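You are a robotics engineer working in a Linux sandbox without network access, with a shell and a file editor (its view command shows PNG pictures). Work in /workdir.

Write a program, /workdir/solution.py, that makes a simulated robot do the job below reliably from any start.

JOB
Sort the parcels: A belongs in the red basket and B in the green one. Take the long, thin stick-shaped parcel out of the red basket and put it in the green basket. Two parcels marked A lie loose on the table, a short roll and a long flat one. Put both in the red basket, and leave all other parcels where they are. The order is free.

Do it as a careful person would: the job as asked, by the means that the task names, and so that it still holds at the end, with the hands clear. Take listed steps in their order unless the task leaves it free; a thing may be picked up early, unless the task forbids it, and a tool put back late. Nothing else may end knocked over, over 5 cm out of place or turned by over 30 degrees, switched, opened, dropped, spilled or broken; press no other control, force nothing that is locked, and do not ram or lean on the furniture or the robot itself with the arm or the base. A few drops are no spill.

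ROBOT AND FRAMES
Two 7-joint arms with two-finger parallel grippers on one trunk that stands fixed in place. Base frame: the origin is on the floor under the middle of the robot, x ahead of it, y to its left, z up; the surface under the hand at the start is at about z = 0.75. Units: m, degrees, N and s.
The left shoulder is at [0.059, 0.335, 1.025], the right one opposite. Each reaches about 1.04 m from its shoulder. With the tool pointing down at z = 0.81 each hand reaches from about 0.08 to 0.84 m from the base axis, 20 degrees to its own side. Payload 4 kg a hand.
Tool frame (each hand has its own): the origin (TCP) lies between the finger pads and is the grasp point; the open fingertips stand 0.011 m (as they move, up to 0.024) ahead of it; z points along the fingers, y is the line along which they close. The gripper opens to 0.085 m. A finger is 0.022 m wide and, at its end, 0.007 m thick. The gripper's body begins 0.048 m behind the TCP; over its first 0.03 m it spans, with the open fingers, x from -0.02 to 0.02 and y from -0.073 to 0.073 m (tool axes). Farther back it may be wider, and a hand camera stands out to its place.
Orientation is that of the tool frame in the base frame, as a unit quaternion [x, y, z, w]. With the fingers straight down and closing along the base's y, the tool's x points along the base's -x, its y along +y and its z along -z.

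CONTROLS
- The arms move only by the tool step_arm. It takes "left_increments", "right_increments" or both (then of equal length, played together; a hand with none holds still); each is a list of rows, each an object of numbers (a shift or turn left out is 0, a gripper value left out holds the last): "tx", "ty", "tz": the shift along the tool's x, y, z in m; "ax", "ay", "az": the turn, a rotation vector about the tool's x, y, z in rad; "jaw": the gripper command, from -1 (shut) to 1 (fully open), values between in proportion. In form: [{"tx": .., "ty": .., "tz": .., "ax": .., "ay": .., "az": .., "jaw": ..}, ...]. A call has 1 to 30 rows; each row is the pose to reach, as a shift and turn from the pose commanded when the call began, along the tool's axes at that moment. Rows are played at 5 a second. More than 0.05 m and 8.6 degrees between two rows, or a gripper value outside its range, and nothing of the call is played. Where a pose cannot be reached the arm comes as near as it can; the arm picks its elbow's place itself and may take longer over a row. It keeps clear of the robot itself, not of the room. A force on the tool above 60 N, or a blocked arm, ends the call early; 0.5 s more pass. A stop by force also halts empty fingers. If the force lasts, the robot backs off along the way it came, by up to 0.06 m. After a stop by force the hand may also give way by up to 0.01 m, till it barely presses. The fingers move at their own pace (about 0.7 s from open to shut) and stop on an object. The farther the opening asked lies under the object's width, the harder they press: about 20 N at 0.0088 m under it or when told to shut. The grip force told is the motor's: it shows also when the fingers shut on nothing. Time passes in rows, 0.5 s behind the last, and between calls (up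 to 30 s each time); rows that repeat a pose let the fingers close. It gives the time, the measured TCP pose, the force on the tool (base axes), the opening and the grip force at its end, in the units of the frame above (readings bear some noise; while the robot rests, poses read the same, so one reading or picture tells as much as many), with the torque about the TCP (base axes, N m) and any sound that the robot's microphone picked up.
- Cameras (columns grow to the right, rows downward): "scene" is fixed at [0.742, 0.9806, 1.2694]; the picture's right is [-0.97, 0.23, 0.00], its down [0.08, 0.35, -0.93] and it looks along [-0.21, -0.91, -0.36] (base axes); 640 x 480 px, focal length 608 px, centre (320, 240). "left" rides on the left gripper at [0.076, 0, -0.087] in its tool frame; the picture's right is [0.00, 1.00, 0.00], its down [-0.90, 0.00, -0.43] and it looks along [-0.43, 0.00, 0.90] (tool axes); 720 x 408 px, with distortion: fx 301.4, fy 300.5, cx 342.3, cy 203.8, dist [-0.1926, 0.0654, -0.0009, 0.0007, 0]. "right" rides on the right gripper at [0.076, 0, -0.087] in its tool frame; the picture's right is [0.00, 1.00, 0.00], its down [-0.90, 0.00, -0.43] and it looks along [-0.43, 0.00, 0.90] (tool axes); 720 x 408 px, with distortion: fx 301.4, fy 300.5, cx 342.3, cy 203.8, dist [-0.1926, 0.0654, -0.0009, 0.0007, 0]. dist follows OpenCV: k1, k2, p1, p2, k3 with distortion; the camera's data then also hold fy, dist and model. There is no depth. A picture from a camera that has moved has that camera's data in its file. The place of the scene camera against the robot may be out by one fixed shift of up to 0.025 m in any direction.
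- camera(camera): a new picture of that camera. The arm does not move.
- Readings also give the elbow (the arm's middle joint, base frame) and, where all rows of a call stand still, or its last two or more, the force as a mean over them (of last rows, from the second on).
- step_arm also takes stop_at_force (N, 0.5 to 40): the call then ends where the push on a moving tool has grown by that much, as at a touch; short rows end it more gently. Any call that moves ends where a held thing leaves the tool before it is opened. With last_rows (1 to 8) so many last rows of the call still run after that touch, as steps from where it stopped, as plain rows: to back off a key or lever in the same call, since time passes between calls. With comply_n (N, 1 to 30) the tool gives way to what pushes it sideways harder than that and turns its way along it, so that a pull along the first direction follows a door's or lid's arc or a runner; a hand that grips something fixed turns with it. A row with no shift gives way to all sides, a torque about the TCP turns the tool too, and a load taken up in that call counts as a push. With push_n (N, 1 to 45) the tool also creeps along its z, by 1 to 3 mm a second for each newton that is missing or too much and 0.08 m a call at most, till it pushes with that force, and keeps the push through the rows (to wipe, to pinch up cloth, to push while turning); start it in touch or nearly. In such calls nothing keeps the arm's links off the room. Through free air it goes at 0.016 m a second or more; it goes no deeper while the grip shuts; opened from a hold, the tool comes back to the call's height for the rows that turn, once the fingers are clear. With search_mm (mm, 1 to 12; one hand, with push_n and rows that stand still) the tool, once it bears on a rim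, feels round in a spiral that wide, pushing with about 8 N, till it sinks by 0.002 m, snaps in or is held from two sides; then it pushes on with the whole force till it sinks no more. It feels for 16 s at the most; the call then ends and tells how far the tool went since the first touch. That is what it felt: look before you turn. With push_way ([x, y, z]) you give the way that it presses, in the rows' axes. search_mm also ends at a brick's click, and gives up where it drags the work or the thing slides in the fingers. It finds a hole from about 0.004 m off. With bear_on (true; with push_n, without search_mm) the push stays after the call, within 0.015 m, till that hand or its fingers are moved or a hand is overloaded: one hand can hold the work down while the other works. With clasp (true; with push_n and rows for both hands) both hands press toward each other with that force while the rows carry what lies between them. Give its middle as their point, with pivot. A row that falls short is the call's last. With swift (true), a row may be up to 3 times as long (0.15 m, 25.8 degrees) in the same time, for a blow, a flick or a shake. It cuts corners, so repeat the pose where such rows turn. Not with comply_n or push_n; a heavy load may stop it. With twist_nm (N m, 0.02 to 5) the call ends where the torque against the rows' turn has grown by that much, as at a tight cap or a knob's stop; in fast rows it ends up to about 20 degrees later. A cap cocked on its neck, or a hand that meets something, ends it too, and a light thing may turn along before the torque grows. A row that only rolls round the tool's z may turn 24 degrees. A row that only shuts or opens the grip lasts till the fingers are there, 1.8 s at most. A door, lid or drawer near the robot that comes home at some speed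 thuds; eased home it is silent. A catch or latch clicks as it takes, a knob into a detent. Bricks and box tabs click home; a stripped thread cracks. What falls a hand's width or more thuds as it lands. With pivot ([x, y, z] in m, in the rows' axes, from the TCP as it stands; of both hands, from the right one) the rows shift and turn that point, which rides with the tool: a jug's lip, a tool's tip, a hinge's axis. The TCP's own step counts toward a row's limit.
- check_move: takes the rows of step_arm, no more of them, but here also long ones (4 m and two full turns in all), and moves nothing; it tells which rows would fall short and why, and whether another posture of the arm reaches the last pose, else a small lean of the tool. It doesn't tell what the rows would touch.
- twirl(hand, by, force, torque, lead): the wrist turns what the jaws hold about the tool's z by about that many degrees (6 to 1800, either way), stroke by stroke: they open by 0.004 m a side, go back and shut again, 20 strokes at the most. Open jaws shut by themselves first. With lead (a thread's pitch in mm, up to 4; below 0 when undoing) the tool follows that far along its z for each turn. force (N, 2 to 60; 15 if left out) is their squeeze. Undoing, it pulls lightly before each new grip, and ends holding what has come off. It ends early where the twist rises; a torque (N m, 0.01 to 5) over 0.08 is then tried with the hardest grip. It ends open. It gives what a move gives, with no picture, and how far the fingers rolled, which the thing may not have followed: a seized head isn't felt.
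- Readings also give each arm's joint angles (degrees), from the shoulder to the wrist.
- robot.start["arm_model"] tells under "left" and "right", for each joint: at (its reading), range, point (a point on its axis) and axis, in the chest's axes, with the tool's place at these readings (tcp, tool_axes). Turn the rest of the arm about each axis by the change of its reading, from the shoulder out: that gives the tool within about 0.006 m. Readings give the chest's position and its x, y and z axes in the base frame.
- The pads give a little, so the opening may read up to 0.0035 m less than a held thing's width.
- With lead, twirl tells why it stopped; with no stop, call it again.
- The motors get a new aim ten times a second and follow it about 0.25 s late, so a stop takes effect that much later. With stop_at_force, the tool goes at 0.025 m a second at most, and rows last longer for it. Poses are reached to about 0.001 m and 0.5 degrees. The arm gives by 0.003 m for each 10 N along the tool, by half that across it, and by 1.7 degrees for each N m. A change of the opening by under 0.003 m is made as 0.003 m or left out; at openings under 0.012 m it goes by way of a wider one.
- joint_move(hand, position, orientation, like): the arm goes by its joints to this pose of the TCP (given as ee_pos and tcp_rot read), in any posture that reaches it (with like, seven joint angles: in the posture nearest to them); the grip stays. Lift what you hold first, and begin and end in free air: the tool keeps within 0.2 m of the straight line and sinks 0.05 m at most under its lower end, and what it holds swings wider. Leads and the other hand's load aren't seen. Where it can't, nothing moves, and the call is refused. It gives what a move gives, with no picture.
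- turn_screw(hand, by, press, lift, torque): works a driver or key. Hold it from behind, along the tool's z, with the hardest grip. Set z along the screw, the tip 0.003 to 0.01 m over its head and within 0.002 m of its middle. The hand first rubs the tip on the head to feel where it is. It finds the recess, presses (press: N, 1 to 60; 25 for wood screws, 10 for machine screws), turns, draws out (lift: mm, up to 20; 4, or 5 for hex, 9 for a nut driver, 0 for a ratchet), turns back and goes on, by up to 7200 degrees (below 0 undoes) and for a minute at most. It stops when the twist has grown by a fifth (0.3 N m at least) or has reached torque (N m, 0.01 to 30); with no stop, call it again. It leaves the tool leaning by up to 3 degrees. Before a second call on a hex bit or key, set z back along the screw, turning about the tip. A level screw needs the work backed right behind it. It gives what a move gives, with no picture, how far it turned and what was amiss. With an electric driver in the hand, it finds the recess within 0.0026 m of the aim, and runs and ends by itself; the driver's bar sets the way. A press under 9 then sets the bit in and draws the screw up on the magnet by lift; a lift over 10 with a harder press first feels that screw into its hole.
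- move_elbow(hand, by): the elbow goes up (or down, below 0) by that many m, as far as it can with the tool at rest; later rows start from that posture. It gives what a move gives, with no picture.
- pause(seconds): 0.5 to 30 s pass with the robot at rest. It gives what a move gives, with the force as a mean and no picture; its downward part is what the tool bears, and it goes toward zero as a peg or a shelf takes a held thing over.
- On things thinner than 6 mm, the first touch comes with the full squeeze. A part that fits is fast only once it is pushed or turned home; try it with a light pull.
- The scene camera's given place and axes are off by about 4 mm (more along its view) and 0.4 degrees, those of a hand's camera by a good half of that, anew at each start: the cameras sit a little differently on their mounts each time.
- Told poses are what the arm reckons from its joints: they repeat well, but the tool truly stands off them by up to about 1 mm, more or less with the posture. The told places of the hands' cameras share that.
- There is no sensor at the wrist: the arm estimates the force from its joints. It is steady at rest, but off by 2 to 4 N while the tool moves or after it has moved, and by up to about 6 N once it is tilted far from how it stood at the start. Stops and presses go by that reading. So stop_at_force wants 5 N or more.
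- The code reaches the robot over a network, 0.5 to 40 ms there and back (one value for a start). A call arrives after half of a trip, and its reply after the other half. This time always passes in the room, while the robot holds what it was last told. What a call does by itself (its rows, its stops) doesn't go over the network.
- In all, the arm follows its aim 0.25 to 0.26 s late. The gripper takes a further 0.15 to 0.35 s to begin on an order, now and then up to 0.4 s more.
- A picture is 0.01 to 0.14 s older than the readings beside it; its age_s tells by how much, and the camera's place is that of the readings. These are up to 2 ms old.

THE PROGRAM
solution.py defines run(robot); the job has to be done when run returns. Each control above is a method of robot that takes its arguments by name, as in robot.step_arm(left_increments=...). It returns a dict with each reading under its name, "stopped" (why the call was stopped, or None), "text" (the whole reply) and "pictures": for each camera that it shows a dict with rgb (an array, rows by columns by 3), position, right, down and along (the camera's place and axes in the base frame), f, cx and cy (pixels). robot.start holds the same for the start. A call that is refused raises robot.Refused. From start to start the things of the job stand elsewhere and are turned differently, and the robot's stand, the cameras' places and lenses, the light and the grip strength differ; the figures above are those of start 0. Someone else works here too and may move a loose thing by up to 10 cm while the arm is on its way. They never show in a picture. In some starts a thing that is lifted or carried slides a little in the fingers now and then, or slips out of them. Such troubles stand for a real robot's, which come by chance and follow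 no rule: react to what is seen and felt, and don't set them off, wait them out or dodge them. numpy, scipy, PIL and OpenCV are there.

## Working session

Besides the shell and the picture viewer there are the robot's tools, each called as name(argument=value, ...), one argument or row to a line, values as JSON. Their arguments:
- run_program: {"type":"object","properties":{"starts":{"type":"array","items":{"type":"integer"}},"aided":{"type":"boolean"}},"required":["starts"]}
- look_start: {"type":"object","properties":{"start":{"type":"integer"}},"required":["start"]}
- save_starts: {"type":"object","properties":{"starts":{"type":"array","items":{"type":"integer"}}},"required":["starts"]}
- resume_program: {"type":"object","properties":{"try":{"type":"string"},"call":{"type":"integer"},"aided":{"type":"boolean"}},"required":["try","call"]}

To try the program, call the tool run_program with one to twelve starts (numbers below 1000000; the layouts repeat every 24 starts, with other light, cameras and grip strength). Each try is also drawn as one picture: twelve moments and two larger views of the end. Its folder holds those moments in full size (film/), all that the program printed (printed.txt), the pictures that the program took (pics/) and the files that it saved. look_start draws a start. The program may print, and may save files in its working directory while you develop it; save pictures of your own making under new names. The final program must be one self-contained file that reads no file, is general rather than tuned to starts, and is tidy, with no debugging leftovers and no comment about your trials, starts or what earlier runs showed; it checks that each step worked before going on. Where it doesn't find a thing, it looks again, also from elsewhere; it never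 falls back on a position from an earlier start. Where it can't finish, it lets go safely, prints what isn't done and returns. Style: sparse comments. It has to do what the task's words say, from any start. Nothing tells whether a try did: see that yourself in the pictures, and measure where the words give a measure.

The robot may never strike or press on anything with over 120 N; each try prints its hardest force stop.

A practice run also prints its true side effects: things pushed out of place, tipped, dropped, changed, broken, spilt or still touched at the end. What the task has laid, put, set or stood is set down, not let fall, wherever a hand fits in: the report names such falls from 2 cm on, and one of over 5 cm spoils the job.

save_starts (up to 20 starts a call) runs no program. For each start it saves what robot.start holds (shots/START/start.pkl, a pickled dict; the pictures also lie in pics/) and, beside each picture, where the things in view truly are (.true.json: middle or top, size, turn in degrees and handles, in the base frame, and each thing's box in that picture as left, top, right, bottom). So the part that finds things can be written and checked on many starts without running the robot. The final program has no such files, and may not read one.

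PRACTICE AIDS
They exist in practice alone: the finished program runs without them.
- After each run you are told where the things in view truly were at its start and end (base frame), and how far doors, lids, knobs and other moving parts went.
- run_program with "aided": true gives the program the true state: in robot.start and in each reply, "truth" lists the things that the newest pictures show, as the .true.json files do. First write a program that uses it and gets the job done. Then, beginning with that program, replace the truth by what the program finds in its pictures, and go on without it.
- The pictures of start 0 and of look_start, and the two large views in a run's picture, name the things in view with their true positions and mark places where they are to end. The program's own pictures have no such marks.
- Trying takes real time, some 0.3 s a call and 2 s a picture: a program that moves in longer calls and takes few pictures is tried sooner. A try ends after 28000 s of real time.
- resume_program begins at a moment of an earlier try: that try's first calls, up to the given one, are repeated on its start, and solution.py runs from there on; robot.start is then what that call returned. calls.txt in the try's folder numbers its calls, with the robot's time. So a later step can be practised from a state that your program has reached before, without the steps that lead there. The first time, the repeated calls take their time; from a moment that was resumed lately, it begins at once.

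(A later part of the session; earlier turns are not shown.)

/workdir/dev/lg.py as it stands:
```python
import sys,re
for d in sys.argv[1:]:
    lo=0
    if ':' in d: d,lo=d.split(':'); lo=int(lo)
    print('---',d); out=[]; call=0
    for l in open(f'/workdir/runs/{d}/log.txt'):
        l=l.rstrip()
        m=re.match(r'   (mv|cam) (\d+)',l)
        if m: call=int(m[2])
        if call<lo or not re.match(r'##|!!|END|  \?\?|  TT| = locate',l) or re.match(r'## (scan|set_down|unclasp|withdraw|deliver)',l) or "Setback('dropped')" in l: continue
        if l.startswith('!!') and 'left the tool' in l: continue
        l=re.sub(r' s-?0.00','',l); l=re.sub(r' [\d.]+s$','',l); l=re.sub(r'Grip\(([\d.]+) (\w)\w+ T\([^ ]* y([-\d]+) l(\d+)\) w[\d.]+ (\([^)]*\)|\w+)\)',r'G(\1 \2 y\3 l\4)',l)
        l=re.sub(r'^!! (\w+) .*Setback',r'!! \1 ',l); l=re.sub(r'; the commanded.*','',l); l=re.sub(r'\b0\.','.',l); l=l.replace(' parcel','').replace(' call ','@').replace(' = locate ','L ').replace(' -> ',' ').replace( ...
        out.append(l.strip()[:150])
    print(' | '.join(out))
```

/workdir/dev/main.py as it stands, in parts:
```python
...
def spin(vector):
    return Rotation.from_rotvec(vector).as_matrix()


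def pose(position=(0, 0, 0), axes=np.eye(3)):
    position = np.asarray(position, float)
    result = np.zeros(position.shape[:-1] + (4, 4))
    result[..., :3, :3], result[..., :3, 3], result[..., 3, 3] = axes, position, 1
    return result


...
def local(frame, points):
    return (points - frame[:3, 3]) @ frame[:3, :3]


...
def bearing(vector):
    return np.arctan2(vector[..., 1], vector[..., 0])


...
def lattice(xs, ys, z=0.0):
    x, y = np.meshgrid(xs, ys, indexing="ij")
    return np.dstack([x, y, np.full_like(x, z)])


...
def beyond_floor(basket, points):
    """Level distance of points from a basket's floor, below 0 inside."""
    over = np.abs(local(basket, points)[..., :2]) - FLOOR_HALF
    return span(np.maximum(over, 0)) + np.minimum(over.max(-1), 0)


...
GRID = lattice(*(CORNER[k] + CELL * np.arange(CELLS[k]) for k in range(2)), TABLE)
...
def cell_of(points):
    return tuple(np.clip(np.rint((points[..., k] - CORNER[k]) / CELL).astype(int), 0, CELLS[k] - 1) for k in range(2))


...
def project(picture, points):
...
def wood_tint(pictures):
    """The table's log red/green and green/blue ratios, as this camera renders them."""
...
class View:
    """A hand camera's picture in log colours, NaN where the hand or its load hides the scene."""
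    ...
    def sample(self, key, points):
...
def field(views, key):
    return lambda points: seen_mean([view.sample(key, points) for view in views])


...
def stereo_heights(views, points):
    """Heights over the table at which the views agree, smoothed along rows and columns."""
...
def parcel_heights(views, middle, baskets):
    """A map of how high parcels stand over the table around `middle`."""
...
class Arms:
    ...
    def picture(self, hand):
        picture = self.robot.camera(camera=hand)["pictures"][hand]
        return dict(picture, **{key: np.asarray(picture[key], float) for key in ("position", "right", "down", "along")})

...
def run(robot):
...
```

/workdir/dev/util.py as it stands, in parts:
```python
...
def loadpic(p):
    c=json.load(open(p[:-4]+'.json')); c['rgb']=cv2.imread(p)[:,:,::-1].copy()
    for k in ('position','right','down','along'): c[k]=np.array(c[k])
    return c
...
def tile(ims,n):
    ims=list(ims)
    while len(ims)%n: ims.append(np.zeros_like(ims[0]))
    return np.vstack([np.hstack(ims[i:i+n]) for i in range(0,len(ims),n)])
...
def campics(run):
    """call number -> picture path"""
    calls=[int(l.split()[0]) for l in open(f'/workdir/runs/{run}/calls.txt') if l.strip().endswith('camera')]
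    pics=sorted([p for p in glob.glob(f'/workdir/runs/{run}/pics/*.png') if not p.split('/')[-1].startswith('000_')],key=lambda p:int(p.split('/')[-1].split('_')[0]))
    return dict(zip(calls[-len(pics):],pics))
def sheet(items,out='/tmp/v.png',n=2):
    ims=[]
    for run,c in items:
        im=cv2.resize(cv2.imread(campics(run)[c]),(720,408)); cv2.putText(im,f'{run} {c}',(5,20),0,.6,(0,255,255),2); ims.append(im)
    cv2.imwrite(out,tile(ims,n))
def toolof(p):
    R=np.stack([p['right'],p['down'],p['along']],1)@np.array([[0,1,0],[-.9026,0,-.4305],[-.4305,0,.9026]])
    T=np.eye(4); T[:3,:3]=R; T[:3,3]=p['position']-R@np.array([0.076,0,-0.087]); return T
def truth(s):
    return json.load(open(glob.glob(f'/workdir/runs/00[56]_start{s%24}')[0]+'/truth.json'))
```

```bash
cd /workdir/dev; grep -B3 'it has moved' ../runs/014_start47/log.txt | cut -c1-200 | grep -v mv; grep 'locate roll' ../runs/014_start47/log.txt; python3 -c "
from util import *
print(sorted(campics('014_start47')))
sheet([('014_start47',71),('014_start47',89),('014_start50',76)])"
```

```text
   cam 71 right [0.5267, -0.2016, 0.9649]
 = find_lying  -> [0.666,P(0.507,-0.233,0.761 y37 s0.00)] 0.0s
!! confirm roll [right] Setback('it has moved') call 71
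--
   cam 89 right [0.543, -0.1816, 0.9532]
 = find_lying  -> [0.675,P(0.504,-0.233,0.761 y39 s0.00)] 0.0s
!! confirm roll [right] Setback('it has moved') call 89
--
   cam 107 right [0.5261, -0.202, 0.965]
 = find_lying  -> [0.667,P(0.506,-0.233,0.761 y37 s0.00)] 0.0s
!! confirm roll [right] Setback('it has moved') call 107
 = locate roll -> P(0.502,-0.229,0.761 y49 s0.00) 0.3s
 = locate roll -> P(0.501,-0.229,0.761 y49 s0.00) 0.3s
 = locate roll -> P(0.502,-0.229,0.761 y49 s0.00) 0.3s
 = locate roll -> P(0.502,-0.229,0.761 y49 s0.00) 0.3s
 = locate roll -> P(0.456,-0.150,0.761 y90 s0.00) 0.3s
 = locate roll -> P(0.506,-0.072,0.761 y90 s0.00) 0.3s
 = locate roll -> P(0.651,0.157,0.765 y160 s0.00) 0.3s
[4, 5, 7, 8, 11, 13, 15, 17, 19, 22, 24, 26, 28, 30, 34, 40, 46, 48, 50, 52, 54, 57, 59, 61, 63, 65, 68, 71, 75, 77, 79, 81, 83, 86, 89, 93, 95, 97, 99, 101, 104, 107, 111, 113, 115, 117, 119, 122, 125, 138, 142, 150, 152, 154, 156, 158, 161, 165, 171, 177, 179, 181, 183, 185, 187, 190, 199, 202, 203, 211, 218, 220, 222, 224, 226]
```

```bash
cd /workdir/runs; for r in 013_start40 013_start44 014_start47 014_start50 014_start51 014_start53 014_start54; do echo == $r; grep -E '= locate (stick|roll)|= confirm (stick|roll)|^!!' $r/log.txt | sed -E 's/ s-?0.00//; s/ [0-9.]+s$//; s/Grip.*Setback//; s/ = //' | tr '\n' '|' | cut -c1-900; echo; done
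```

```text
== 013_start40
locate stick -> P(0.695,0.131,0.766 y160)|confirm stick [right] -> P(0.694,0.132,0.766 y160)|locate stick -> P(0.871,-0.306,0.766 y159)|locate roll -> P(0.544,-0.012,0.761 y37)|confirm roll [left] -> P(0.545,-0.008,0.761 y38)|!! carry roll ('the fingers did not get hold of it') call 77|locate roll -> P(0.496,0.001,0.761 y36)|confirm roll [left] -> P(0.493,0.005,0.761 y35)|locate roll -> P(0.667,0.175,0.765 y60)|

== 013_start44
locate stick -> P(0.695,0.135,0.766 y161)|confirm stick [right] -> P(0.697,0.135,0.766 y161)|locate stick -> P(0.843,-0.269,0.766 y158)|locate roll -> P(0.416,-0.379,0.761 y88)|confirm roll [right] -> P(0.414,-0.379,0.761 y88)|locate roll -> P(0.471,-0.148,0.761 y90)|confirm roll [left] -> P(0.470,-0.147,0.761 y91)|!! carry roll ('the fingers did not get hold of it') call 92|locate roll -> P(0.550,-0.194,0.761 y90)|confirm roll [left] -> P(0.549,-0.193,0.761 y90)|locate roll -> P(0.674,0.154,0.765 y150)|

== 014_start47
locate stick -> P(0.690,0.132,0.766 y161)|confirm stick [right] -> P(0.693,0.132,0.766 y161)|locate stick -> P(0.759,-0.339,0.766 y139)|locate roll -> P(0.502,-0.229,0.761 y49)|!! confirm roll [right] Setback('it has moved') call 71|locate roll -> P(0.501,-0.229,0.761 y49)|!! confirm roll [right] Setback('it has moved') call 89|locate roll -> P(0.502,-0.229,0.761 y49)|!! confirm roll [right] Setback('it has moved') call 107|locate roll -> P(0.502,-0.229,0.761 y49)|confirm roll [right] -> P(0.502,-0.228,0.761 y48)|locate roll -> P(0.456,-0.150,0.761 y90)|confirm roll [left] -> P(0.454,-0.144,0.761 y90)|!! carry roll ('the fingers did not get hold of it') call 147|locate roll -> P(0.506,-0.072,0.761 y90)|confirm roll [left] -> P(0.503,-0.067,0.761 y90)|locate roll -> P(0.651,0.157,0.765 y160)|

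== 014_start50
locate stick -> P(0.693,0.181,0.766 y161)|confirm stick [left] -> P(0.691,0.185,0.766 y160)|locate stick -> P(0.380,-0.123,0.762 y89)|confirm stick [right] -> P(0.382,-0.125,0.762 y89)|!! carry stick ('the fingers did not get hold of it') call 53|locate stick -> P(0.407,-0.075,0.762 y88)|confirm stick [right] -> P(0.407,-0.080,0.762 y88)|!! confirm_basket green right stick P(0.639,-0.364,0.916 y89) Setback('the green basket or something in it has moved') call 76|locate stick -> P(0.408,-0.077,0.762 y88)|confirm stick [right] -> P(0.409,-0.077,0.762 y88)|locate stick -> P(0.631,-0.366,0.766 y81)|locate roll -> P(0.479,-0.007,0.761 y72)|confirm roll [left] -> P(0.478,-0.002,0.761 y72)|locate roll -> P(0.659,0.226,0.765 y69)|

== 014_start51
locate stick -> P(0.746,0.180,0.766 y160)|confirm stick [left] -> P(0.745,0.180,0.766 y160)|!! carry stick ('the fingers did not get hold of it') call 37|locate stick -> P(0.746,0.180,0.766 y160)|confirm stick [left] -> P(0.745,0.180,0.766 y160)|locate stick -> P(0.502,0.132,0.762 y120)|confirm stick [right] -> P(0.502,0.133,0.762 y121)|!! carry stick ('the fingers did not get hold of it') call 88|locate stick -> P(0.549,0.171,0.762 y118)|confirm stick [right] -> P(0.553,0.168,0.762 y118)|locate stick -> P(0.817,-0.299,0.766 y109)|locate roll -> P(0.381,-0.059,0.761 y128)|confirm roll [left] -> P(0.380,-0.059,0.761 y127)|locate roll -> P(0.715,0.198,0.765 y151)|

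== 014_start53
locate stick -> P(0.744,0.132,0.766 y161)|confirm stick [left] -> P(0.741,0.135,0.766 y161)|locate stick -> P(0.488,0.144,0.762 y120)|confirm stick [right] -> P(0.485,0.148,0.762 y120)|!! carry stick ('the fingers did not get hold of it') call 54|locate stick -> P(0.407,0.156,0.762 y120)|confirm stick [right] -> P(0.411,0.153,0.762 y119)|locate stick -> P(0.671,-0.336,0.766 y100)|locate roll -> P(0.682,-0.063,0.761 y59)|confirm roll [right] -> P(0.679,-0.060,0.761 y56)|locate roll -> P(0.544,-0.075,0.761 y75)|confirm roll [left] -> P(0.545,-0.075,0.761 y75)|locate roll -> P(0.722,0.151,0.765 y151)|

== 014_start54
locate stick -> P(0.795,0.182,0.766 y161)|confirm stick [left] -> P(0.795,0.182,0.766 y160)|!! carry stick ('the fingers did not get hold of it') call 37|locate stick -> P(0.795,0.182,0.766 y161)|confirm stick [left] -> P(0.795,0.182,0.766 y160)|locate stick -> P(0.547,0.000,0.762 y136)|confirm stick [right] -> P(0.545,0.002,0.762 y136)|locate stick -> P(0.916,-0.215,0.766 y10)|locate roll -> P(0.580,0.148,0.761 y75)|confirm roll [left] -> P(0.579,0.149,0.761 y75)|locate roll -> P(0.774,0.201,0.765 y151)|
```

View /tmp/v.png

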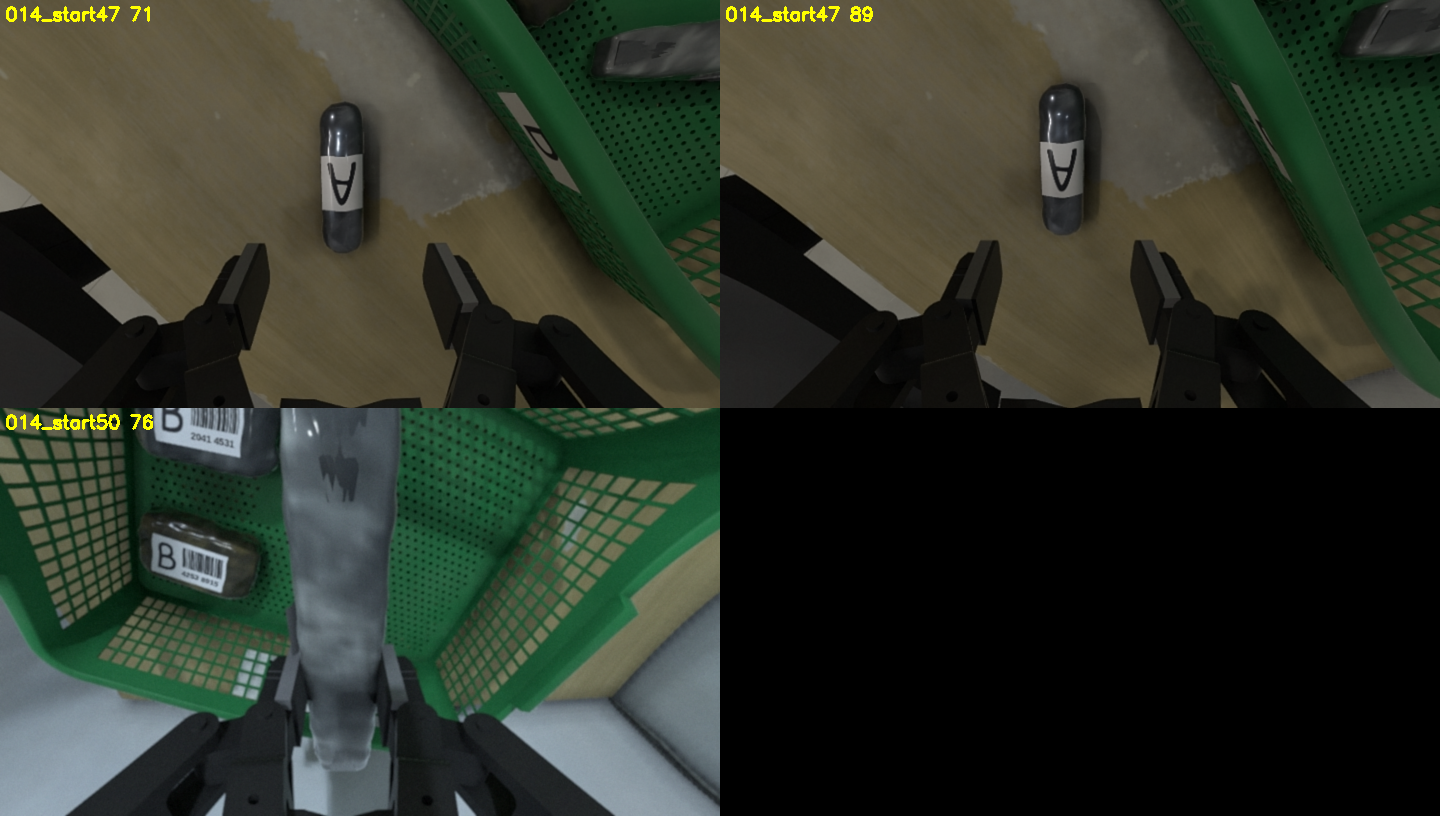

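```bash
cd /workdir/dev; cat > rp.py <<'E'
from util import *
import main as M, functools
@functools.lru_cache(None)
def cp(run): return campics(run)
def pic(run,c): return loadpic(cp(run)[c])
def hand(run,c): return 'left' if 'left' in cp(run)[c].split('/')[-1] else 'right'
@functools.lru_cache(None)
def tint(run,h): return M.wood_tint([pic(run,c) for c in sorted(cp(run))[:4] if hand(run,c)==h])
def view(run,c,opening=.085,load=None):
    p=pic(run,c); return M.View(p,toolof(p),opening,tint(run,hand(run,c)),load)
def lines(run):
    call=0
    for l in open(f'/workdir/runs/{run}/log.txt'):
        m=re.match(r'   (mv|cam) (\d+)',l)
        if m: call=int(m[2])
        yield call,l.rstrip()
def P(s):
    m=re.search(r'P\(([-\d.]+),([-\d.]+),([-\d.]+) y([-\d]+) s([-\d.]+)',s); x,y,z,a,sl=map(float,m.groups())
    return M.pose([x,y,z],M.spin(a*M.DEG*M.Z)@M.spin(-np.arcsin(sl)*M.Y))
def scans(run):
    """(colour, calls, basket)"""
    out=[]; cs=[]
    for c,l in lines(run):
        if l.startswith('## scan'): col=l.split()[2]
        if l.startswith('   cam'): cs.append(c)
        if l.startswith(' = find_basket') and 'P(' in l: out.append((col,cs[-5:],P(l)))
    return out
def baskets(run,call):
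    return {col:b for col,cs,b in scans(run) if cs[0]<=max(call,32)}
def true_at(run,call):
    t={k:(v['centre'],v['yaw'],v.get('tilt')) for k,v in truth(int(run.split('start')[1])).items() if 'centre' in v and 'yaw' in v} if isinstance(truth(0),dict) else {}
    for c,l in lines(run):
        m=re.match(r'  TT (.*) (\[[^]]*\]) ([-\d.]+) (\S+) (.*) call (\d+)',l)
        if m and int(m[6])<=call: t[m[1]]=(eval(m[2]),float(m[3]),m[4],m[5])
    return t
def F(x): return f'({x[0,3]:.3f},{x[1,3]:.3f},{x[2,3]:.3f} y{M.bearing(x[:3,0])/M.DEG:.0f} s{x[2,0]:.2f})'
E
for r in 3 11 4 5 8 16 1 7 13 22; do python3 lg.py 011_start$r | tr '|' '\n' | grep -E '^---|DROP|^ L |!!' | grep -v flat | sed -E 's/## DROP (\w+).*/DROP \1/; s/\(.no hand.*\)//' | uniq | tr '\n' '|' | cut -c1-900; echo; done
```

```text
--- 011_start3| L stick P(.744,.182,.766 y161) | DROP stick| L stick P(.541,.056,.762 y112) | DROP stick| L stick None | L roll P(.385,-.055,.761 y128) | DROP roll| L roll P(.687,.226,.765 y147) |

--- 011_start11| L stick P(.697,.180,.766 y161) | DROP stick| L stick P(.448,-.070,.762 y143) | DROP stick| L stick P(.703,-.294,.762 y144) | L roll P(.324,-.168,.761 y60) | L roll P(.333,-.159,.761 y49) | DROP roll| L roll P(.672,.008,.806 y127 s0.78) | !! carry ('the fingers did not get hold of it')@183 | L roll None |

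--- 011_start4| L stick P(.742,.085,.766 y161) | DROP stick| L stick P(.812,.050,.777 y36 s-.15) | DROP stick| L stick P(.812,-.184,.762 y14) | L stick P(.645,-.377,.766 y29) | L roll P(.428,-.142,.761 y37) | DROP roll| L roll P(.654,-.067,.828 y166 s0.41) | !! free_up @187 | L roll None |

--- 011_start5| L stick P(.747,.132,.766 y161) | DROP stick| L stick P(.420,.047,.762 y132) | DROP stick| L stick None | L roll P(.620,-.086,.761 y4) | DROP roll| L roll P(.554,-.017,.761 y155) | L roll P(.541,-.013,.761 y153) | DROP roll| L roll P(.563,.015,.761 y161) | L roll P(.548,.062,.761 y151) | !! confirm ('it has moved')@337 | L roll P(.538,.066,.761 y151) | L roll P(.540,.009,.761 y103) | L roll P(.745,.263,.765 y86) |

--- 011_start8| L stick P(.742,.083,.766 y161) | !! carry ('the fingers did not get hold of it')@38 | L stick P(.742,.083,.766 y161) | DROP stick| L stick P(.798,.010,.785 y173 s0.22) | !! free_up @92 | L stick P(.799,.010,.784 y173 s0.22) | !! free_up @114 | L stick P(.799,.009,.783 y173 s0.22) | !! free_up @136 | L stick P(.799,.009,.783 y173 s0.22) | !! free_up @158 | L stick P(.799,.009,.783 y173 s0.22) | !! free_up @180 | L stick P(.799,.009,.783 y173 s0.22) | !! free_up @202 | L stick P(.799,.009,.783 y173 s0.22) | !! free_up @224 | L stick P(.799,.010,.784 y173 s0.22) | !! free_up @246 | L stick P(.799,.009,.783 y173 s0.22) | !! free_up @268 | L stick P(.799,.010,.784 y173 s0.22) | !! free_up @290 | L stick P(.799,.010,.784 y173 s0.22) | L roll P(.583,.034,.761 y98) | !! slide roll G(1.28 l y-90 l28) TypeError("'int' object is not subscriptable")@319|

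--- 011_start16| L stick P(.694,.131,.766 y161) | DROP stick| L stick P(.798,-.014,.762 y-1) | !! free_up @64 | L stick None | L roll P(.545,-.010,.761 y36) | DROP roll| L roll P(.618,-.015,.826 y173 s0.28) | !! free_up @199 | L roll P(.440,-.074,.761 y48) | DROP roll| L roll P(.531,-.098,.761 y129) | L roll P(.669,.166,.765 y151) |

--- 011_start1| L stick P(.798,.132,.766 y161) | L stick P(.798,.133,.766 y159) | DROP stick| L stick P(.809,.131,.766 y152) | DROP stick| L stick P(.790,.152,.766 y149) | L stick P(.790,.153,.766 y149) | L stick P(.533,-.002,.762 y165) | L stick P(.808,-.291,.766 y169) | L roll P(.489,-.103,.761 y133) | DROP roll| L roll None |

--- 011_start7| L stick P(.745,.133,.766 y161) | DROP stick| L stick P(.718,.151,.762 y142) | DROP stick| L stick P(.538,.079,.762 y98) | L stick P(.521,.092,.762 y94) | L stick P(.561,-.279,.766 y90) | L roll P(.452,-.014,.761 y54) | DROP roll| L roll P(.431,.189,.761 y18) | DROP roll| L roll P(.584,.211,.761 y74) | !! slide roll G(1.25 l y-90 l28) TypeError("'int' object is not subscriptable")@245|

--- 011_start13| L stick P(.747,.182,.766 y160) | L stick P(.752,.186,.766 y157) | L stick P(.747,.183,.766 y155) | L stick P(.748,.184,.766 y154) | DROP stick| L stick P(.446,.043,.762 y62) | DROP stick| L stick P(.648,-.283,.871 y36 s0.07) | L stick P(.759,-.443,.766 y20) | L roll P(.418,-.150,.761 y33) | DROP roll| L roll P(.674,.114,.795 y136) |

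--- 011_start22| L stick P(.743,.134,.766 y161) | L stick P(.747,.138,.766 y159) | L stick P(.753,.142,.766 y156) | DROP stick| L stick P(.545,.096,.762 y78) | DROP stick| L stick P(.548,.062,.762 y54) | L stick P(.805,-.184,.766 y30) | L roll P(.490,-.177,.761 y65) | L roll P(.441,-.148,.761 y75) | DROP roll| L roll P(.675,.151,.761 y54) |
```

```bash
cd /workdir/dev; python3 - <<'E'
from rp import *
for r in (3,11,4,5,16):
    run=f'011_start{r}'
    print(run,[(col,cs[0]) for col,cs,b in scans(run)])
    for c,l in lines(run):
        if 'locate' in l and 'None' in l: print('  ',c,l,{k:v for k,v in true_at(run,c).items() if 'stick' in k or 'roll' in k})
    print('  ',[(c,l.split('[')[1][:5]) for c,l in lines(run) if 'find_ridge' in l])
E
```

```text
011_start3 [('green', 11), ('red', 22), ('green', 44), ('green', 80), ('red', 107), ('green', 118), ('red', 135), ('green', 146), ('red', 163), ('green', 174), ('red', 198)]
   182  = locate stick -> None 32.8s {'thin stick parcel': ([0.703, -0.132, 0.769], -128.0, '90', '[0.754, 0.783]'), 'short roll parcel': ([0.38, -0.057, 0.761], 128.0, 0)}
   [(30, '0.832'), (63, '0.160'), (88, '0.026'), (98, '0.397'), (115, '0.180'), (126, '0.062'), (143, '0.204'), (154, '0.041'), (171, '0.160'), (182, '0.031'), (206, '0.714')]
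011_start11 [('green', 11), ('red', 22), ('green', 43), ('green', 76), ('red', 97), ('red', 120), ('red', 155), ('red', 186), ('red', 206), ('green', 217), ('red', 234), ('green', 245), ('red', 262), ('green', 276)]
   284  = locate roll -> None 27.4s {'thin stick parcel': ([0.699, -0.289, 0.766], -36.0, '180', '[0.754, 0.778]'), 'short roll parcel': ([0.594, 0.165, 0.769], -91.0, '90', '[0.754, 0.783]')}
   [(30, '0.809'), (62, '0.664'), (94, '0.953'), (139, '0.271'), (163, '0.332'), (173, '0.583'), (214, '0.456'), (225, '0.010'), (242, '0.350'), (253, '0.011'), (270, '0.370'), (284, '0.010')]
011_start4 [('green', 11), ('green', 21), ('green', 31), ('red', 42), ('green', 64), ('green', 95), ('green', 131), ('red', 142), ('red', 168), ('red', 190), ('red', 212), ('green', 223), ('red', 240), ('green', 251), ('red', 268), ('green', 279)]
   287  = locate roll -> None 28.5s {'thin stick parcel': ([0.645, -0.38, 0.768], 29.0, '180', '[0.756, 0.781]'), 'short roll parcel': ([0.462, 0.012, 0.781], -19.0, '180', '[0.77, 0.792]')}
   [(50, '0.760'), (82, '0.519'), (113, '0.235'), (139, '0.975'), (187, '0.527'), (220, '0.303'), (231, '0.008'), (248, '0.296'), (259, '0.008'), (276, '0.304'), (287, '0.008')]
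011_start5 [('green', 11), ('red', 22), ('green', 43), ('green', 87), ('red', 119), ('green', 130), ('red', 147), ('green', 158), ('red', 178), ('green', 189), ('red', 214), ('red', 253), ('red', 286), ('red', 315), ('red', 341), ('red', 385)]
   197  = locate stick -> None 34.3s {'thin stick parcel': ([0.55, -0.091, 0.762], 5.0, '0', '[0.75, 0.774]'), 'short roll parcel': ([0.683, -0.053, 0.761], 53.0, '0', '[0.75, 0.772]')}
   [(30, '0.822'), (62, '0.200'), (105, '0.236'), (127, '0.164'), (138, '0.003'), (155, '0.148'), (166, '0.006'), (186, '0.136'), (197, '0.004'), (222, '0.284'), (232, '0.388'), (272, '0.581'), (304, '0.568'), (333, '0.554'), (393, '0.522')]
011_start16 [('green', 11), ('red', 22), ('green', 44), ('green', 67), ('red', 86), ('green', 97), ('red', 117), ('green', 128), ('red', 145), ('green', 156), ('red', 181), ('red', 202), ('red', 239), ('red', 278)]
   164  = locate stick -> None 31.5s {'thin stick parcel': ([0.796, -0.013, 0.762], -3.0, '0', '[0.75, 0.774]'), 'short roll parcel': ([0.543, -0.009, 0.761], -143.0, 0)}
   [(30, '0.872'), (62, '0.381'), (94, '0.135'), (105, '0.003'), (125, '0.139'), (136, '0.003'), (153, '0.138'), (164, '0.005'), (199, '0.541'), (257, '0.478'), (286, '0.908')]
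```

```bash
cd /workdir/dev; python3 - <<'E'
from rp import *
ims=[]
for r,c in ((3,80),(11,206),(8,None)):
    run=f'011_start{r}'
    col,cs,b=[s for s in scans(run) if s[1][0]==c or (c is None and s[0]=='red' and s[1][0]>70)][0]
    vs=[view(run,k) for k in cs]
    H=M.parcel_heights(vs,b[:3,3],baskets(run,cs[-1]))
    w=tuple(slice(max(i-115,0),i+115) for i in M.cell_of(b[:3,3]))
    raw=M.stereo_heights(vs,M.GRID[w])
    f=lambda h: cv2.resize(cv2.applyColorMap((np.clip(h/.08,0,1)*255).astype(np.uint8),cv2.COLORMAP_TURBO)[::-1,::-1],(408,408),interpolation=0)
    ims.append(np.hstack([pic(run,cs[0])['rgb'][...,::-1],f(raw),f(H[w])]))
cv2.imwrite('/tmp/v.png',np.vstack(ims))
E
```

```text
(no output)
```

View /tmp/v.png

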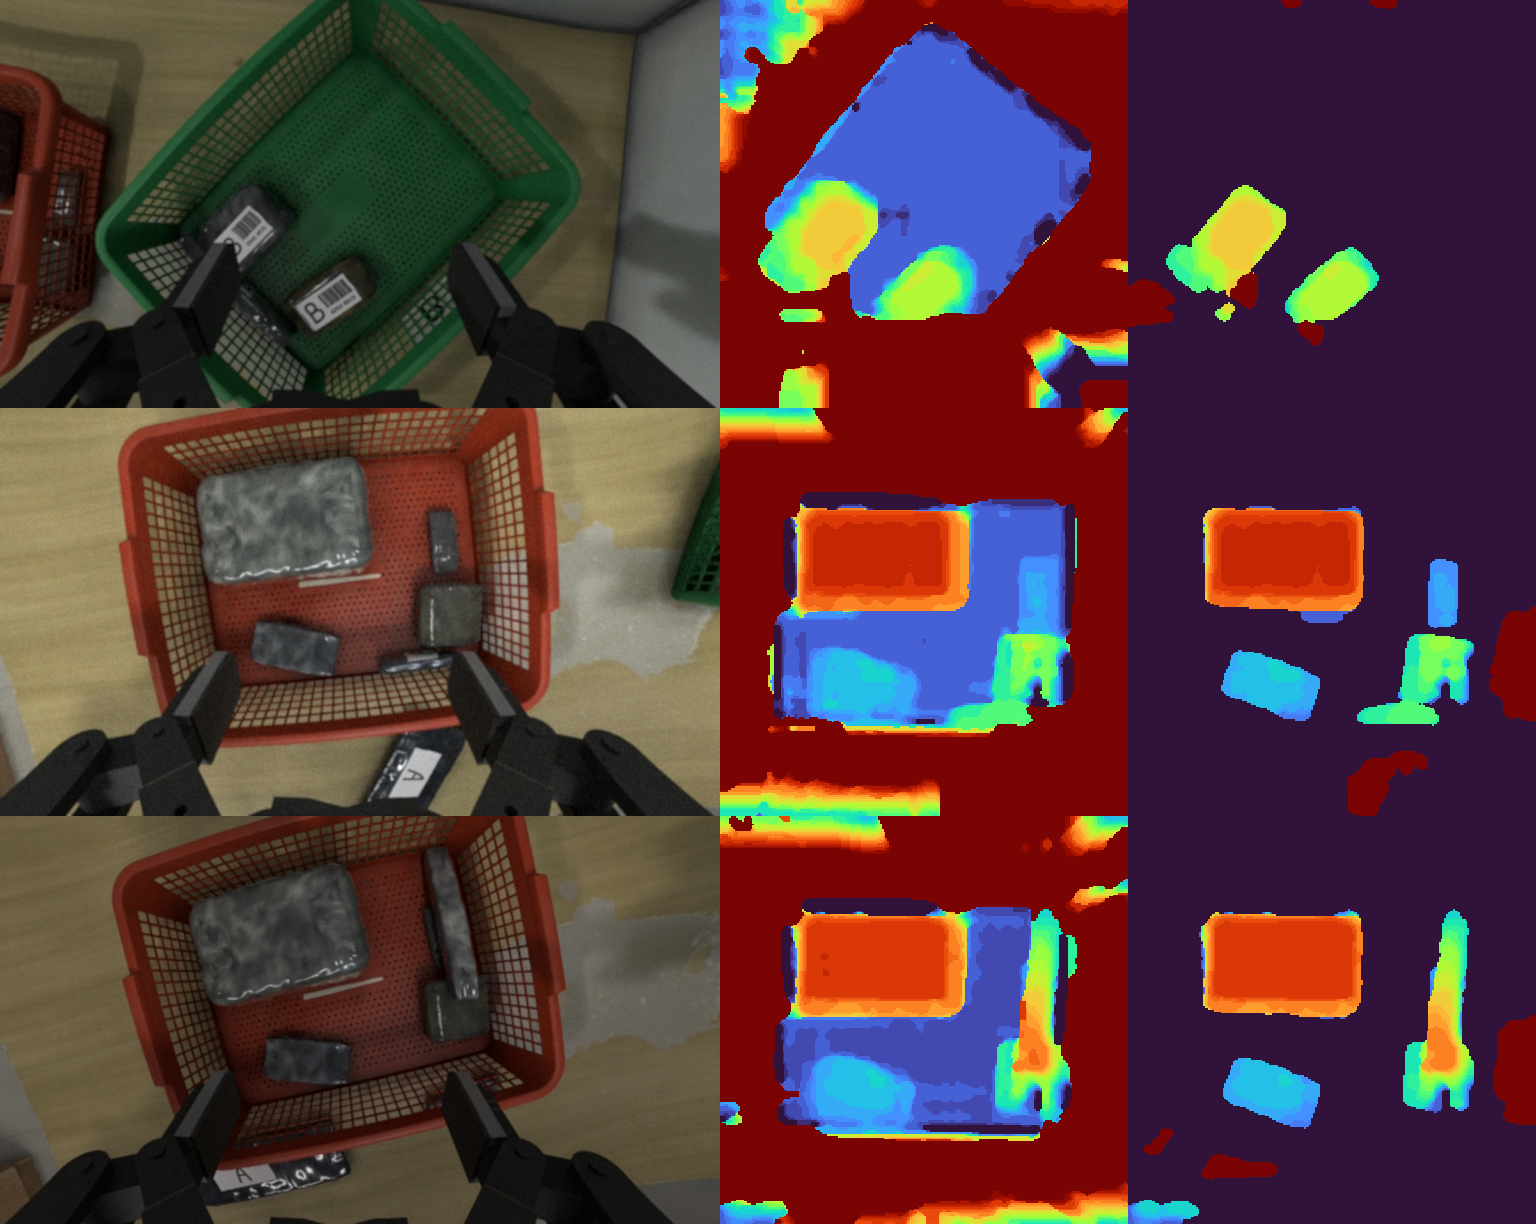

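```bash
cd /workdir/dev; python3 - <<'E'
from rp import *
def lev(v,ctr,z,r=.11,res=.0007):
    s=np.arange(r,-r,-res); pts=M.lattice(ctr[0]+s,ctr[1]+s,z)
    L=v.sample('parcel',pts); a=cv2.applyColorMap((np.clip(np.nan_to_num((L+5.2)/3),0,1)*255).astype(np.uint8),cv2.COLORMAP_TURBO)
    rgb=cv2.remap(np.ascontiguousarray(v.picture['rgb'][...,::-1]),M.project(v.picture,pts),None,1)
    return [cv2.resize(x,(300,300)) for x in (cv2.convertScaleAbs(rgb,alpha=1.6),a)]
ims=lev(view('014_start47',71,.066),(.502,-.229),.761)
run='011_start5'; print([(c,hand(run,c),np.round(pic(run,c)['position'],2).tolist()) for c in cp(run) if 95<c<120])
print([(c,l) for c,l in lines(run) if 95<c<120 and 'find_lying' in l])
run2='011_start16'; print([(c,hand(run2,c),np.round(pic(run2,c)['position'],2).tolist()) for c in cp(run2) if 60<c<86])
print([(c,l) for c,l in lines(run2) if 60<c<86 and 'find_lying' in l])
for c in (112,115): ims+=lev(view(run,[k for k in cp(run) if k>=c][0]),(.58,-.08),.761,.16)
for c in (64,78): ims+=lev(view(run2,[k for k in cp(run2) if k>=c][0]),(.796,-.013),.761,.16)
ims+=lev(view('014_start56',72),(.854,-.053),.761,.16)
cv2.imwrite('/tmp/v.png',tile(ims,4))
E
```

```text
[(97, 'right', [0.56, -0.18, 1.1]), (99, 'right', [0.55, -0.13, 1.1]), (101, 'right', [0.61, -0.17, 1.1]), (103, 'right', [0.58, -0.23, 1.1]), (105, 'right', [0.52, -0.19, 1.1]), (107, 'right', [0.52, -0.15, 1.06]), (109, 'left', [0.44, 0.29, 1.23]), (110, 'right', [0.44, -0.29, 1.23]), (112, 'left', [0.67, 0.29, 1.23]), (113, 'right', [0.67, -0.29, 1.23]), (116, 'right', [0.55, -0.09, 1.06]), (119, 'left', [0.76, 0.19, 1.12])]
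[(107, ' = find_lying  -> [0.468,P(0.554,-0.091,0.762 y5 s0.00)] 0.2s'), (113, ' = find_lying  -> [0.363,P(0.554,-0.088,0.762 y10 s0.00)] 0.7s'), (113, ' = find_lying  -> [0.502,P(0.552,-0.092,0.762 y4 s0.00)] 0.7s'), (113, ' = find_lying  -> [0.196,P(0.591,-0.122,0.762 y40 s0.00)] 0.7s'), (113, ' = find_lying  -> [0.218,P(0.682,-0.144,0.762 y19 s0.00)] 0.6s'), (116, ' = find_lying  -> [0.467,P(0.555,-0.092,0.762 y6 s0.00)] 0.1s')]
[(62, 'right', [0.71, -0.07, 1.1]), (64, 'right', [0.73, -0.01, 1.06]), (67, 'right', [0.8, -0.26, 1.12]), (69, 'right', [0.8, -0.22, 1.12]), (71, 'right', [0.85, -0.26, 1.12]), (73, 'right', [0.81, -0.31, 1.12]), (75, 'right', [0.76, -0.27, 1.12]), (77, 'right', [0.77, -0.08, 1.06]), (79, 'left', [0.44, 0.29, 1.23]), (80, 'right', [0.44, -0.29, 1.23]), (82, 'left', [0.67, 0.29, 1.24]), (83, 'right', [0.67, -0.29, 1.23])]
[(64, ' = find_lying  -> [0.824,P(0.798,-0.014,0.762 y-1 s0.00)] 0.2s'), (77, ' = find_lying  -> [0.455,P(0.798,-0.012,0.762 y-3 s0.00)] 0.1s'), (83, ' = find_lying  -> [0.279,P(0.285,0.312,0.762 y89 s0.00)] 0.6s'), (83, ' = find_lying  -> [0.211,P(0.285,-0.179,0.762 y90 s0.00)] 0.7s'), (83, ' = find_lying  -> [0.118,P(1.061,-0.050,0.762 y90 s0.00)] 0.7s'), (83, ' = find_lying  -> [0.193,P(1.054,-0.558,0.762 y90 s0.00)] 0.6s')]
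```

View /tmp/v.png

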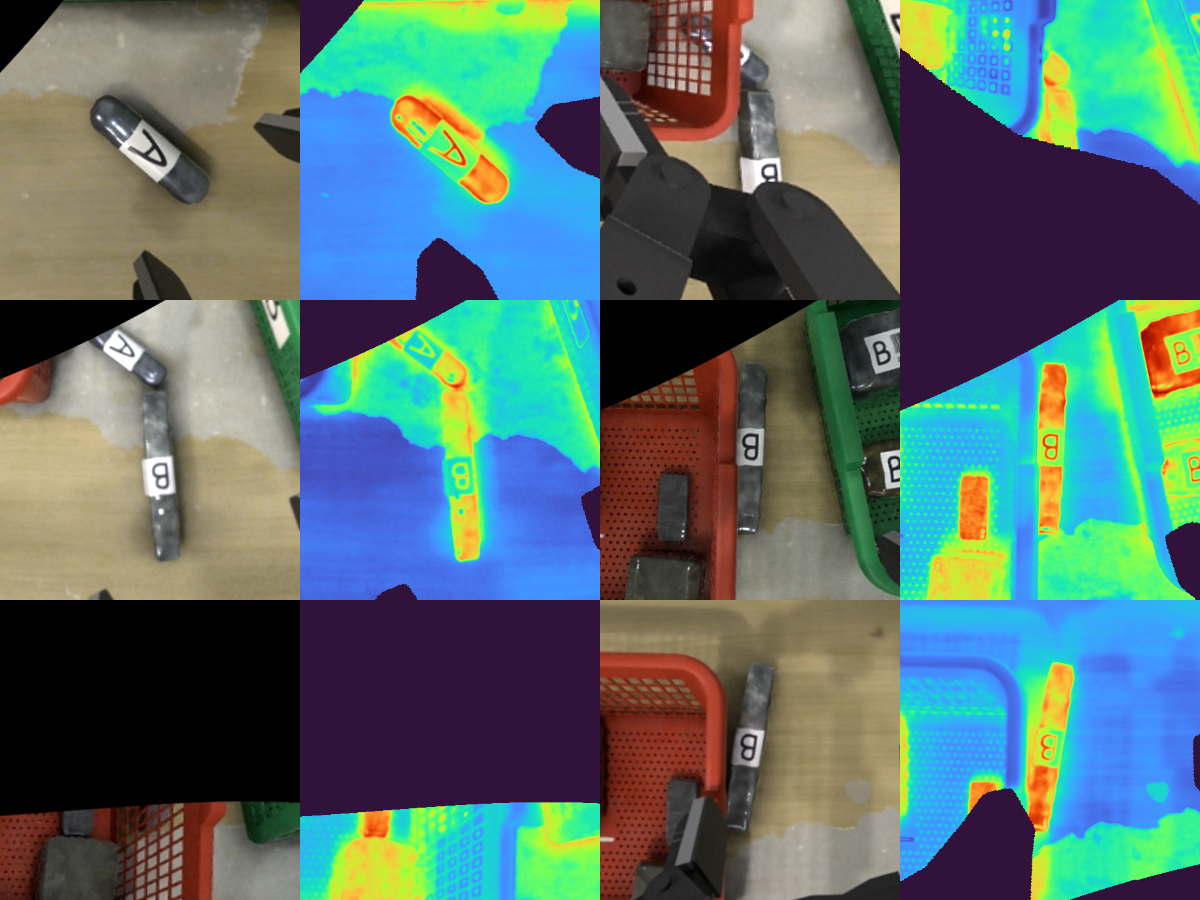

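```bash
cd /workdir/dev; python3 - <<'E'
from rp import *
print({k:{a:b for a,b in v.items() if a in('centre','size','yaw')} for k,v in truth(3).items() if 'parcel' in k})
ims=[]
for run,c in (('014_start51',33),('014_start54',33),('011_start8',34)):
    c=max(k for k in cp(run) if k<=c+1)
    print([l[:150] for k,l in lines(run) if l.startswith('## carry stick')][:2])
    col,cs,b=[s for s in scans(run) if s[0]=='red'][0]
    vs=[view(run,k) for k in cs]
    H=M.parcel_heights(vs,b[:3,3],baskets(run,cs[-1]))
    w=tuple(slice(max(i-102,0),i+102) for i in M.cell_of(b[:3,3]))
    f=lambda h: cv2.resize(cv2.applyColorMap((np.clip(h/.08,0,1)*255).astype(np.uint8),cv2.COLORMAP_TURBO)[::-1,::-1],(408,408),interpolation=0)
    ims.append(np.hstack([cv2.convertScaleAbs(pic(run,c)['rgb'][...,::-1],alpha=1.4),f(H[w])]))
cv2.imwrite('/tmp/v.png',np.vstack(ims))
E
grep -B6 'did not get hold' ../runs/011_start8/log.txt | cut -c1-200
```

```text
{'thin stick parcel': {'centre': [0.744, 0.184, 0.766], 'size': [0.183, 0.029, 0.024], 'yaw': -20.0}, 'long flat parcel': {'centre': [0.425, 0.421, 0.76], 'size': [0.227, 0.091, 0.02], 'yaw': 45.0}, 'short roll parcel': {'centre': [0.38, -0.057, 0.761], 'size': [0.107, 0.029, 0.022], 'yaw': 128.0}, 'small flat parcel': {'centre': [0.68, 0.313, 0.761], 'size': [0.105, 0.055, 0.015], 'yaw': -109.0}, 'parcel 4253 8915': {'centre': [0.698, -0.228, 0.771], 'size': [0.109, 0.06, 0.034], 'yaw': -42.0}, 'square parcel': {'centre': [0.698, 0.126, 0.77], 'size': [0.077, 0.073, 0.032], 'yaw': -96.0}, 'big parcel': {'centre': [0.824, 0.297, 0.786], 'size': [0.19, 0.126, 0.064], 'yaw': -92.0}, 'parcel 2041 4531': {'centre': [0.77, -0.138, 0.775], 'size': [0.102, 0.073, 0.042], 'yaw': -35.0}, 'tiny parcel': {'centre': [0.784, 0.119, 0.761], 'size': [0.073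, 0.033, 0.014], 'yaw': -2.0}}
["## carry stick Grip(2.71 left T(0.027,-0.005,0.020 y-178 l24) w0.066 ('stick', 'left', 180, 20)) P(0.500,0.133,0.762 y120 s0.00) call 30", "## carry stick Grip(2.97 left T(0.033,-0.004,0.019 y-179 l17) w0.066 ('stick', 'left', 180, 11)) P(0.500,0.133,0.762 y120 s0.00) call 59"]
["## carry stick Grip(2.71 left T(0.027,-0.005,0.020 y-178 l24) w0.066 ('stick', 'left', 180, 20)) P(0.545,0.000,0.762 y135 s0.00) call 30", "## carry stick Grip(3.35 left T(0.018,-0.005,0.021 y-178 l24) w0.056 ('stick', 'left', 180, 20)) P(0.545,0.000,0.762 y135 s0.00) call 59"]
["## carry stick Grip(5.32 right T(-0.026,0.002,0.019 y178 l36) w0.042 ('stick', 'right', 180, 35)) P(0.807,-0.530,0.766 y130 s0.00) call 30", "## carry stick Grip(2.96 left T(-0.023,0.002,0.019 y179 l21) w0.042 ('stick', 'left', 180, 20)) P(0.485,-0.104,0.762 y150 s0.00) call 60"]
 = find_lying  -> [0.423,P(0.745,0.083,0.766 y160 s0.00)] 0.1s
 = confirm stick [right] -> P(0.745,0.083,0.766 y160 s0.00) 0.1s
   mv 35 68.8 {right:T(0.769,0.072,0.820 y-22 l36)} None {step:0.005,stop_at_force:7} -> T(0.770,0.071,0.819 y-22 l36) F[2.0, -1.0, 2.1] w0.0426 g0.1 j[43, 69, 12, 42, 22, 49, -74] 
   mv 36 71.0 {right:T(0.769,0.072,0.785 y-22 l36)} None {step:0.005,stop_at_force:7} -> T(0.772,0.073,0.793 y-22 l36) F[2.6, -1.9, 0.9] w0.0426 g0.0 j[43, 70, 12, 44, 22, 44, -76] stopped in row 8 (r
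   mv 37 72.3 {right:T(0.769,0.072,0.785 y-22 l36)} None {step:0.005,stop_at_force:7} -> T(0.771,0.074,0.791 y-22 l36) F[2.3, -0.6, 1.3] w0.0426 g0.0 j[43, 70, 12, 43, 22, 45, -76] stopped in row 3 (r
   mv 38 74.6 {right:T(0.771,0.074,0.935 y-22 l36)} None {step:0.020} -> T(0.771,0.073,0.935 y-22 l36) F[2.4, -1.5, 0.9] w0.0426 g0.0 j[42, 62, 10, 34, 20, 60, -67] 
!! carry stick Grip(5.32 right T(-0.026,0.002,0.019 y178 l36) w0.042 ('stick', 'right', 180, 35)) P(0.807,-0.530,0.766 y130 s0.00) Setback('the fingers did not get hold of it') call 38
```

View /tmp/v.png

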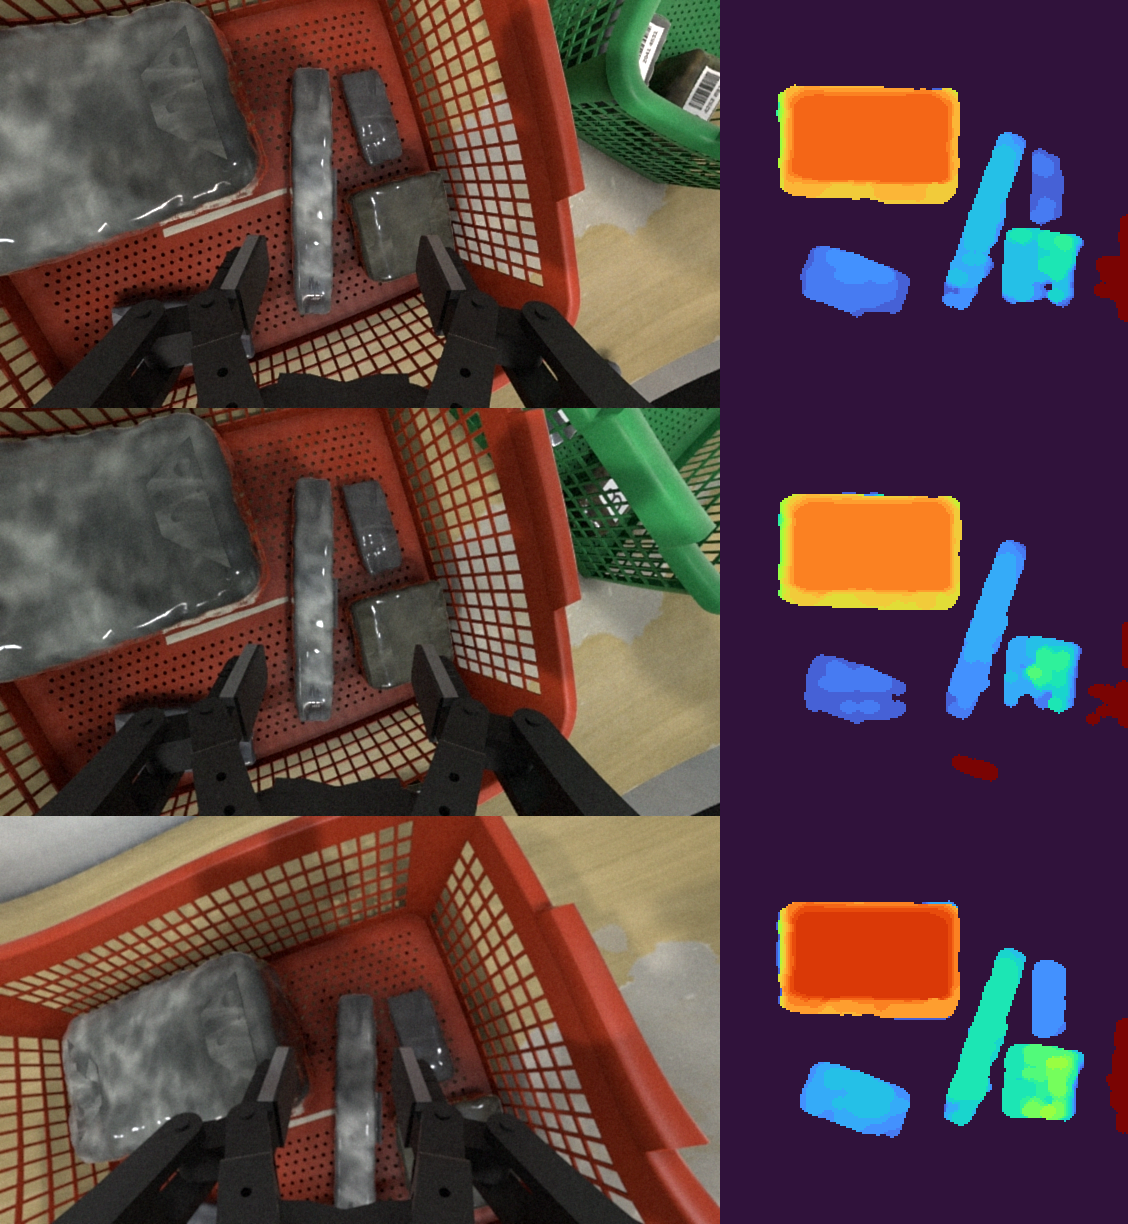

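```bash
cd /workdir/dev; cat > t6.py <<'E'
from rp import *
import os
for d in sorted(glob.glob('/workdir/runs/01[34]_start*')):
    run=os.path.basename(d); th=truth(int(run.split('start')[1]))
    col,cs,b=[s for s in scans(run) if s[0]=='red'][0]
    vs=[view(run,k) for k in cs]
    w=tuple(slice(max(i-115,0),i+115) for i in M.cell_of(b[:3,3])); pts=M.GRID[w]
    raw=M.stereo_heights(vs,pts); red=M.field(vs,'red')(pts+raw[...,None]*M.Z)
    fl=raw[(M.beyond_floor(b,pts)<-.015)&(red>.5)]
    o=[f'{run} {hand(run,cs[0])[0]} floor {np.percentile(fl,[15,30,50])*1000}']
    for n in ('big parcel','square parcel','small flat parcel','tiny parcel','thin stick parcel'):
        t=th[n]; f=M.pose(t['centre'],M.spin(t['yaw']*M.DEG*M.Z)); m=(np.abs(M.local(f,pts)[...,:2])<np.array(t['size'][:2])/2-.006).all(-1)
        o.append(f"{n[:5]} {np.round((np.percentile(raw[m],[10,50,90])-t['size'][2]-.004)*1000).astype(int)}")
    print(*o)
E
python3 t6.py | sed -E 's/\.0+[0-9]*//g; s/ +/ /g'
```

```text
013_start37 l floor [3 3 3] big p [-14 -2 -2] squar [-12 -9 -3] small [-7 -4 -1] tiny [-9 -6 -6] thin [-7 -4 -4]Traceback (most recent call last):
  File "/workdir/dev/t6.py", line 12, in <module>
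    t=th[n]; f=M.pose(t['centre'],M.spin(t['yaw']*M.DEG*M.Z)); m=(np.abs(M.local(f,pts)[...,:2])<np.array(t['size'][:2])/2-.006).all(-1)
      ~~^^^
KeyError: 'big parcel'
```

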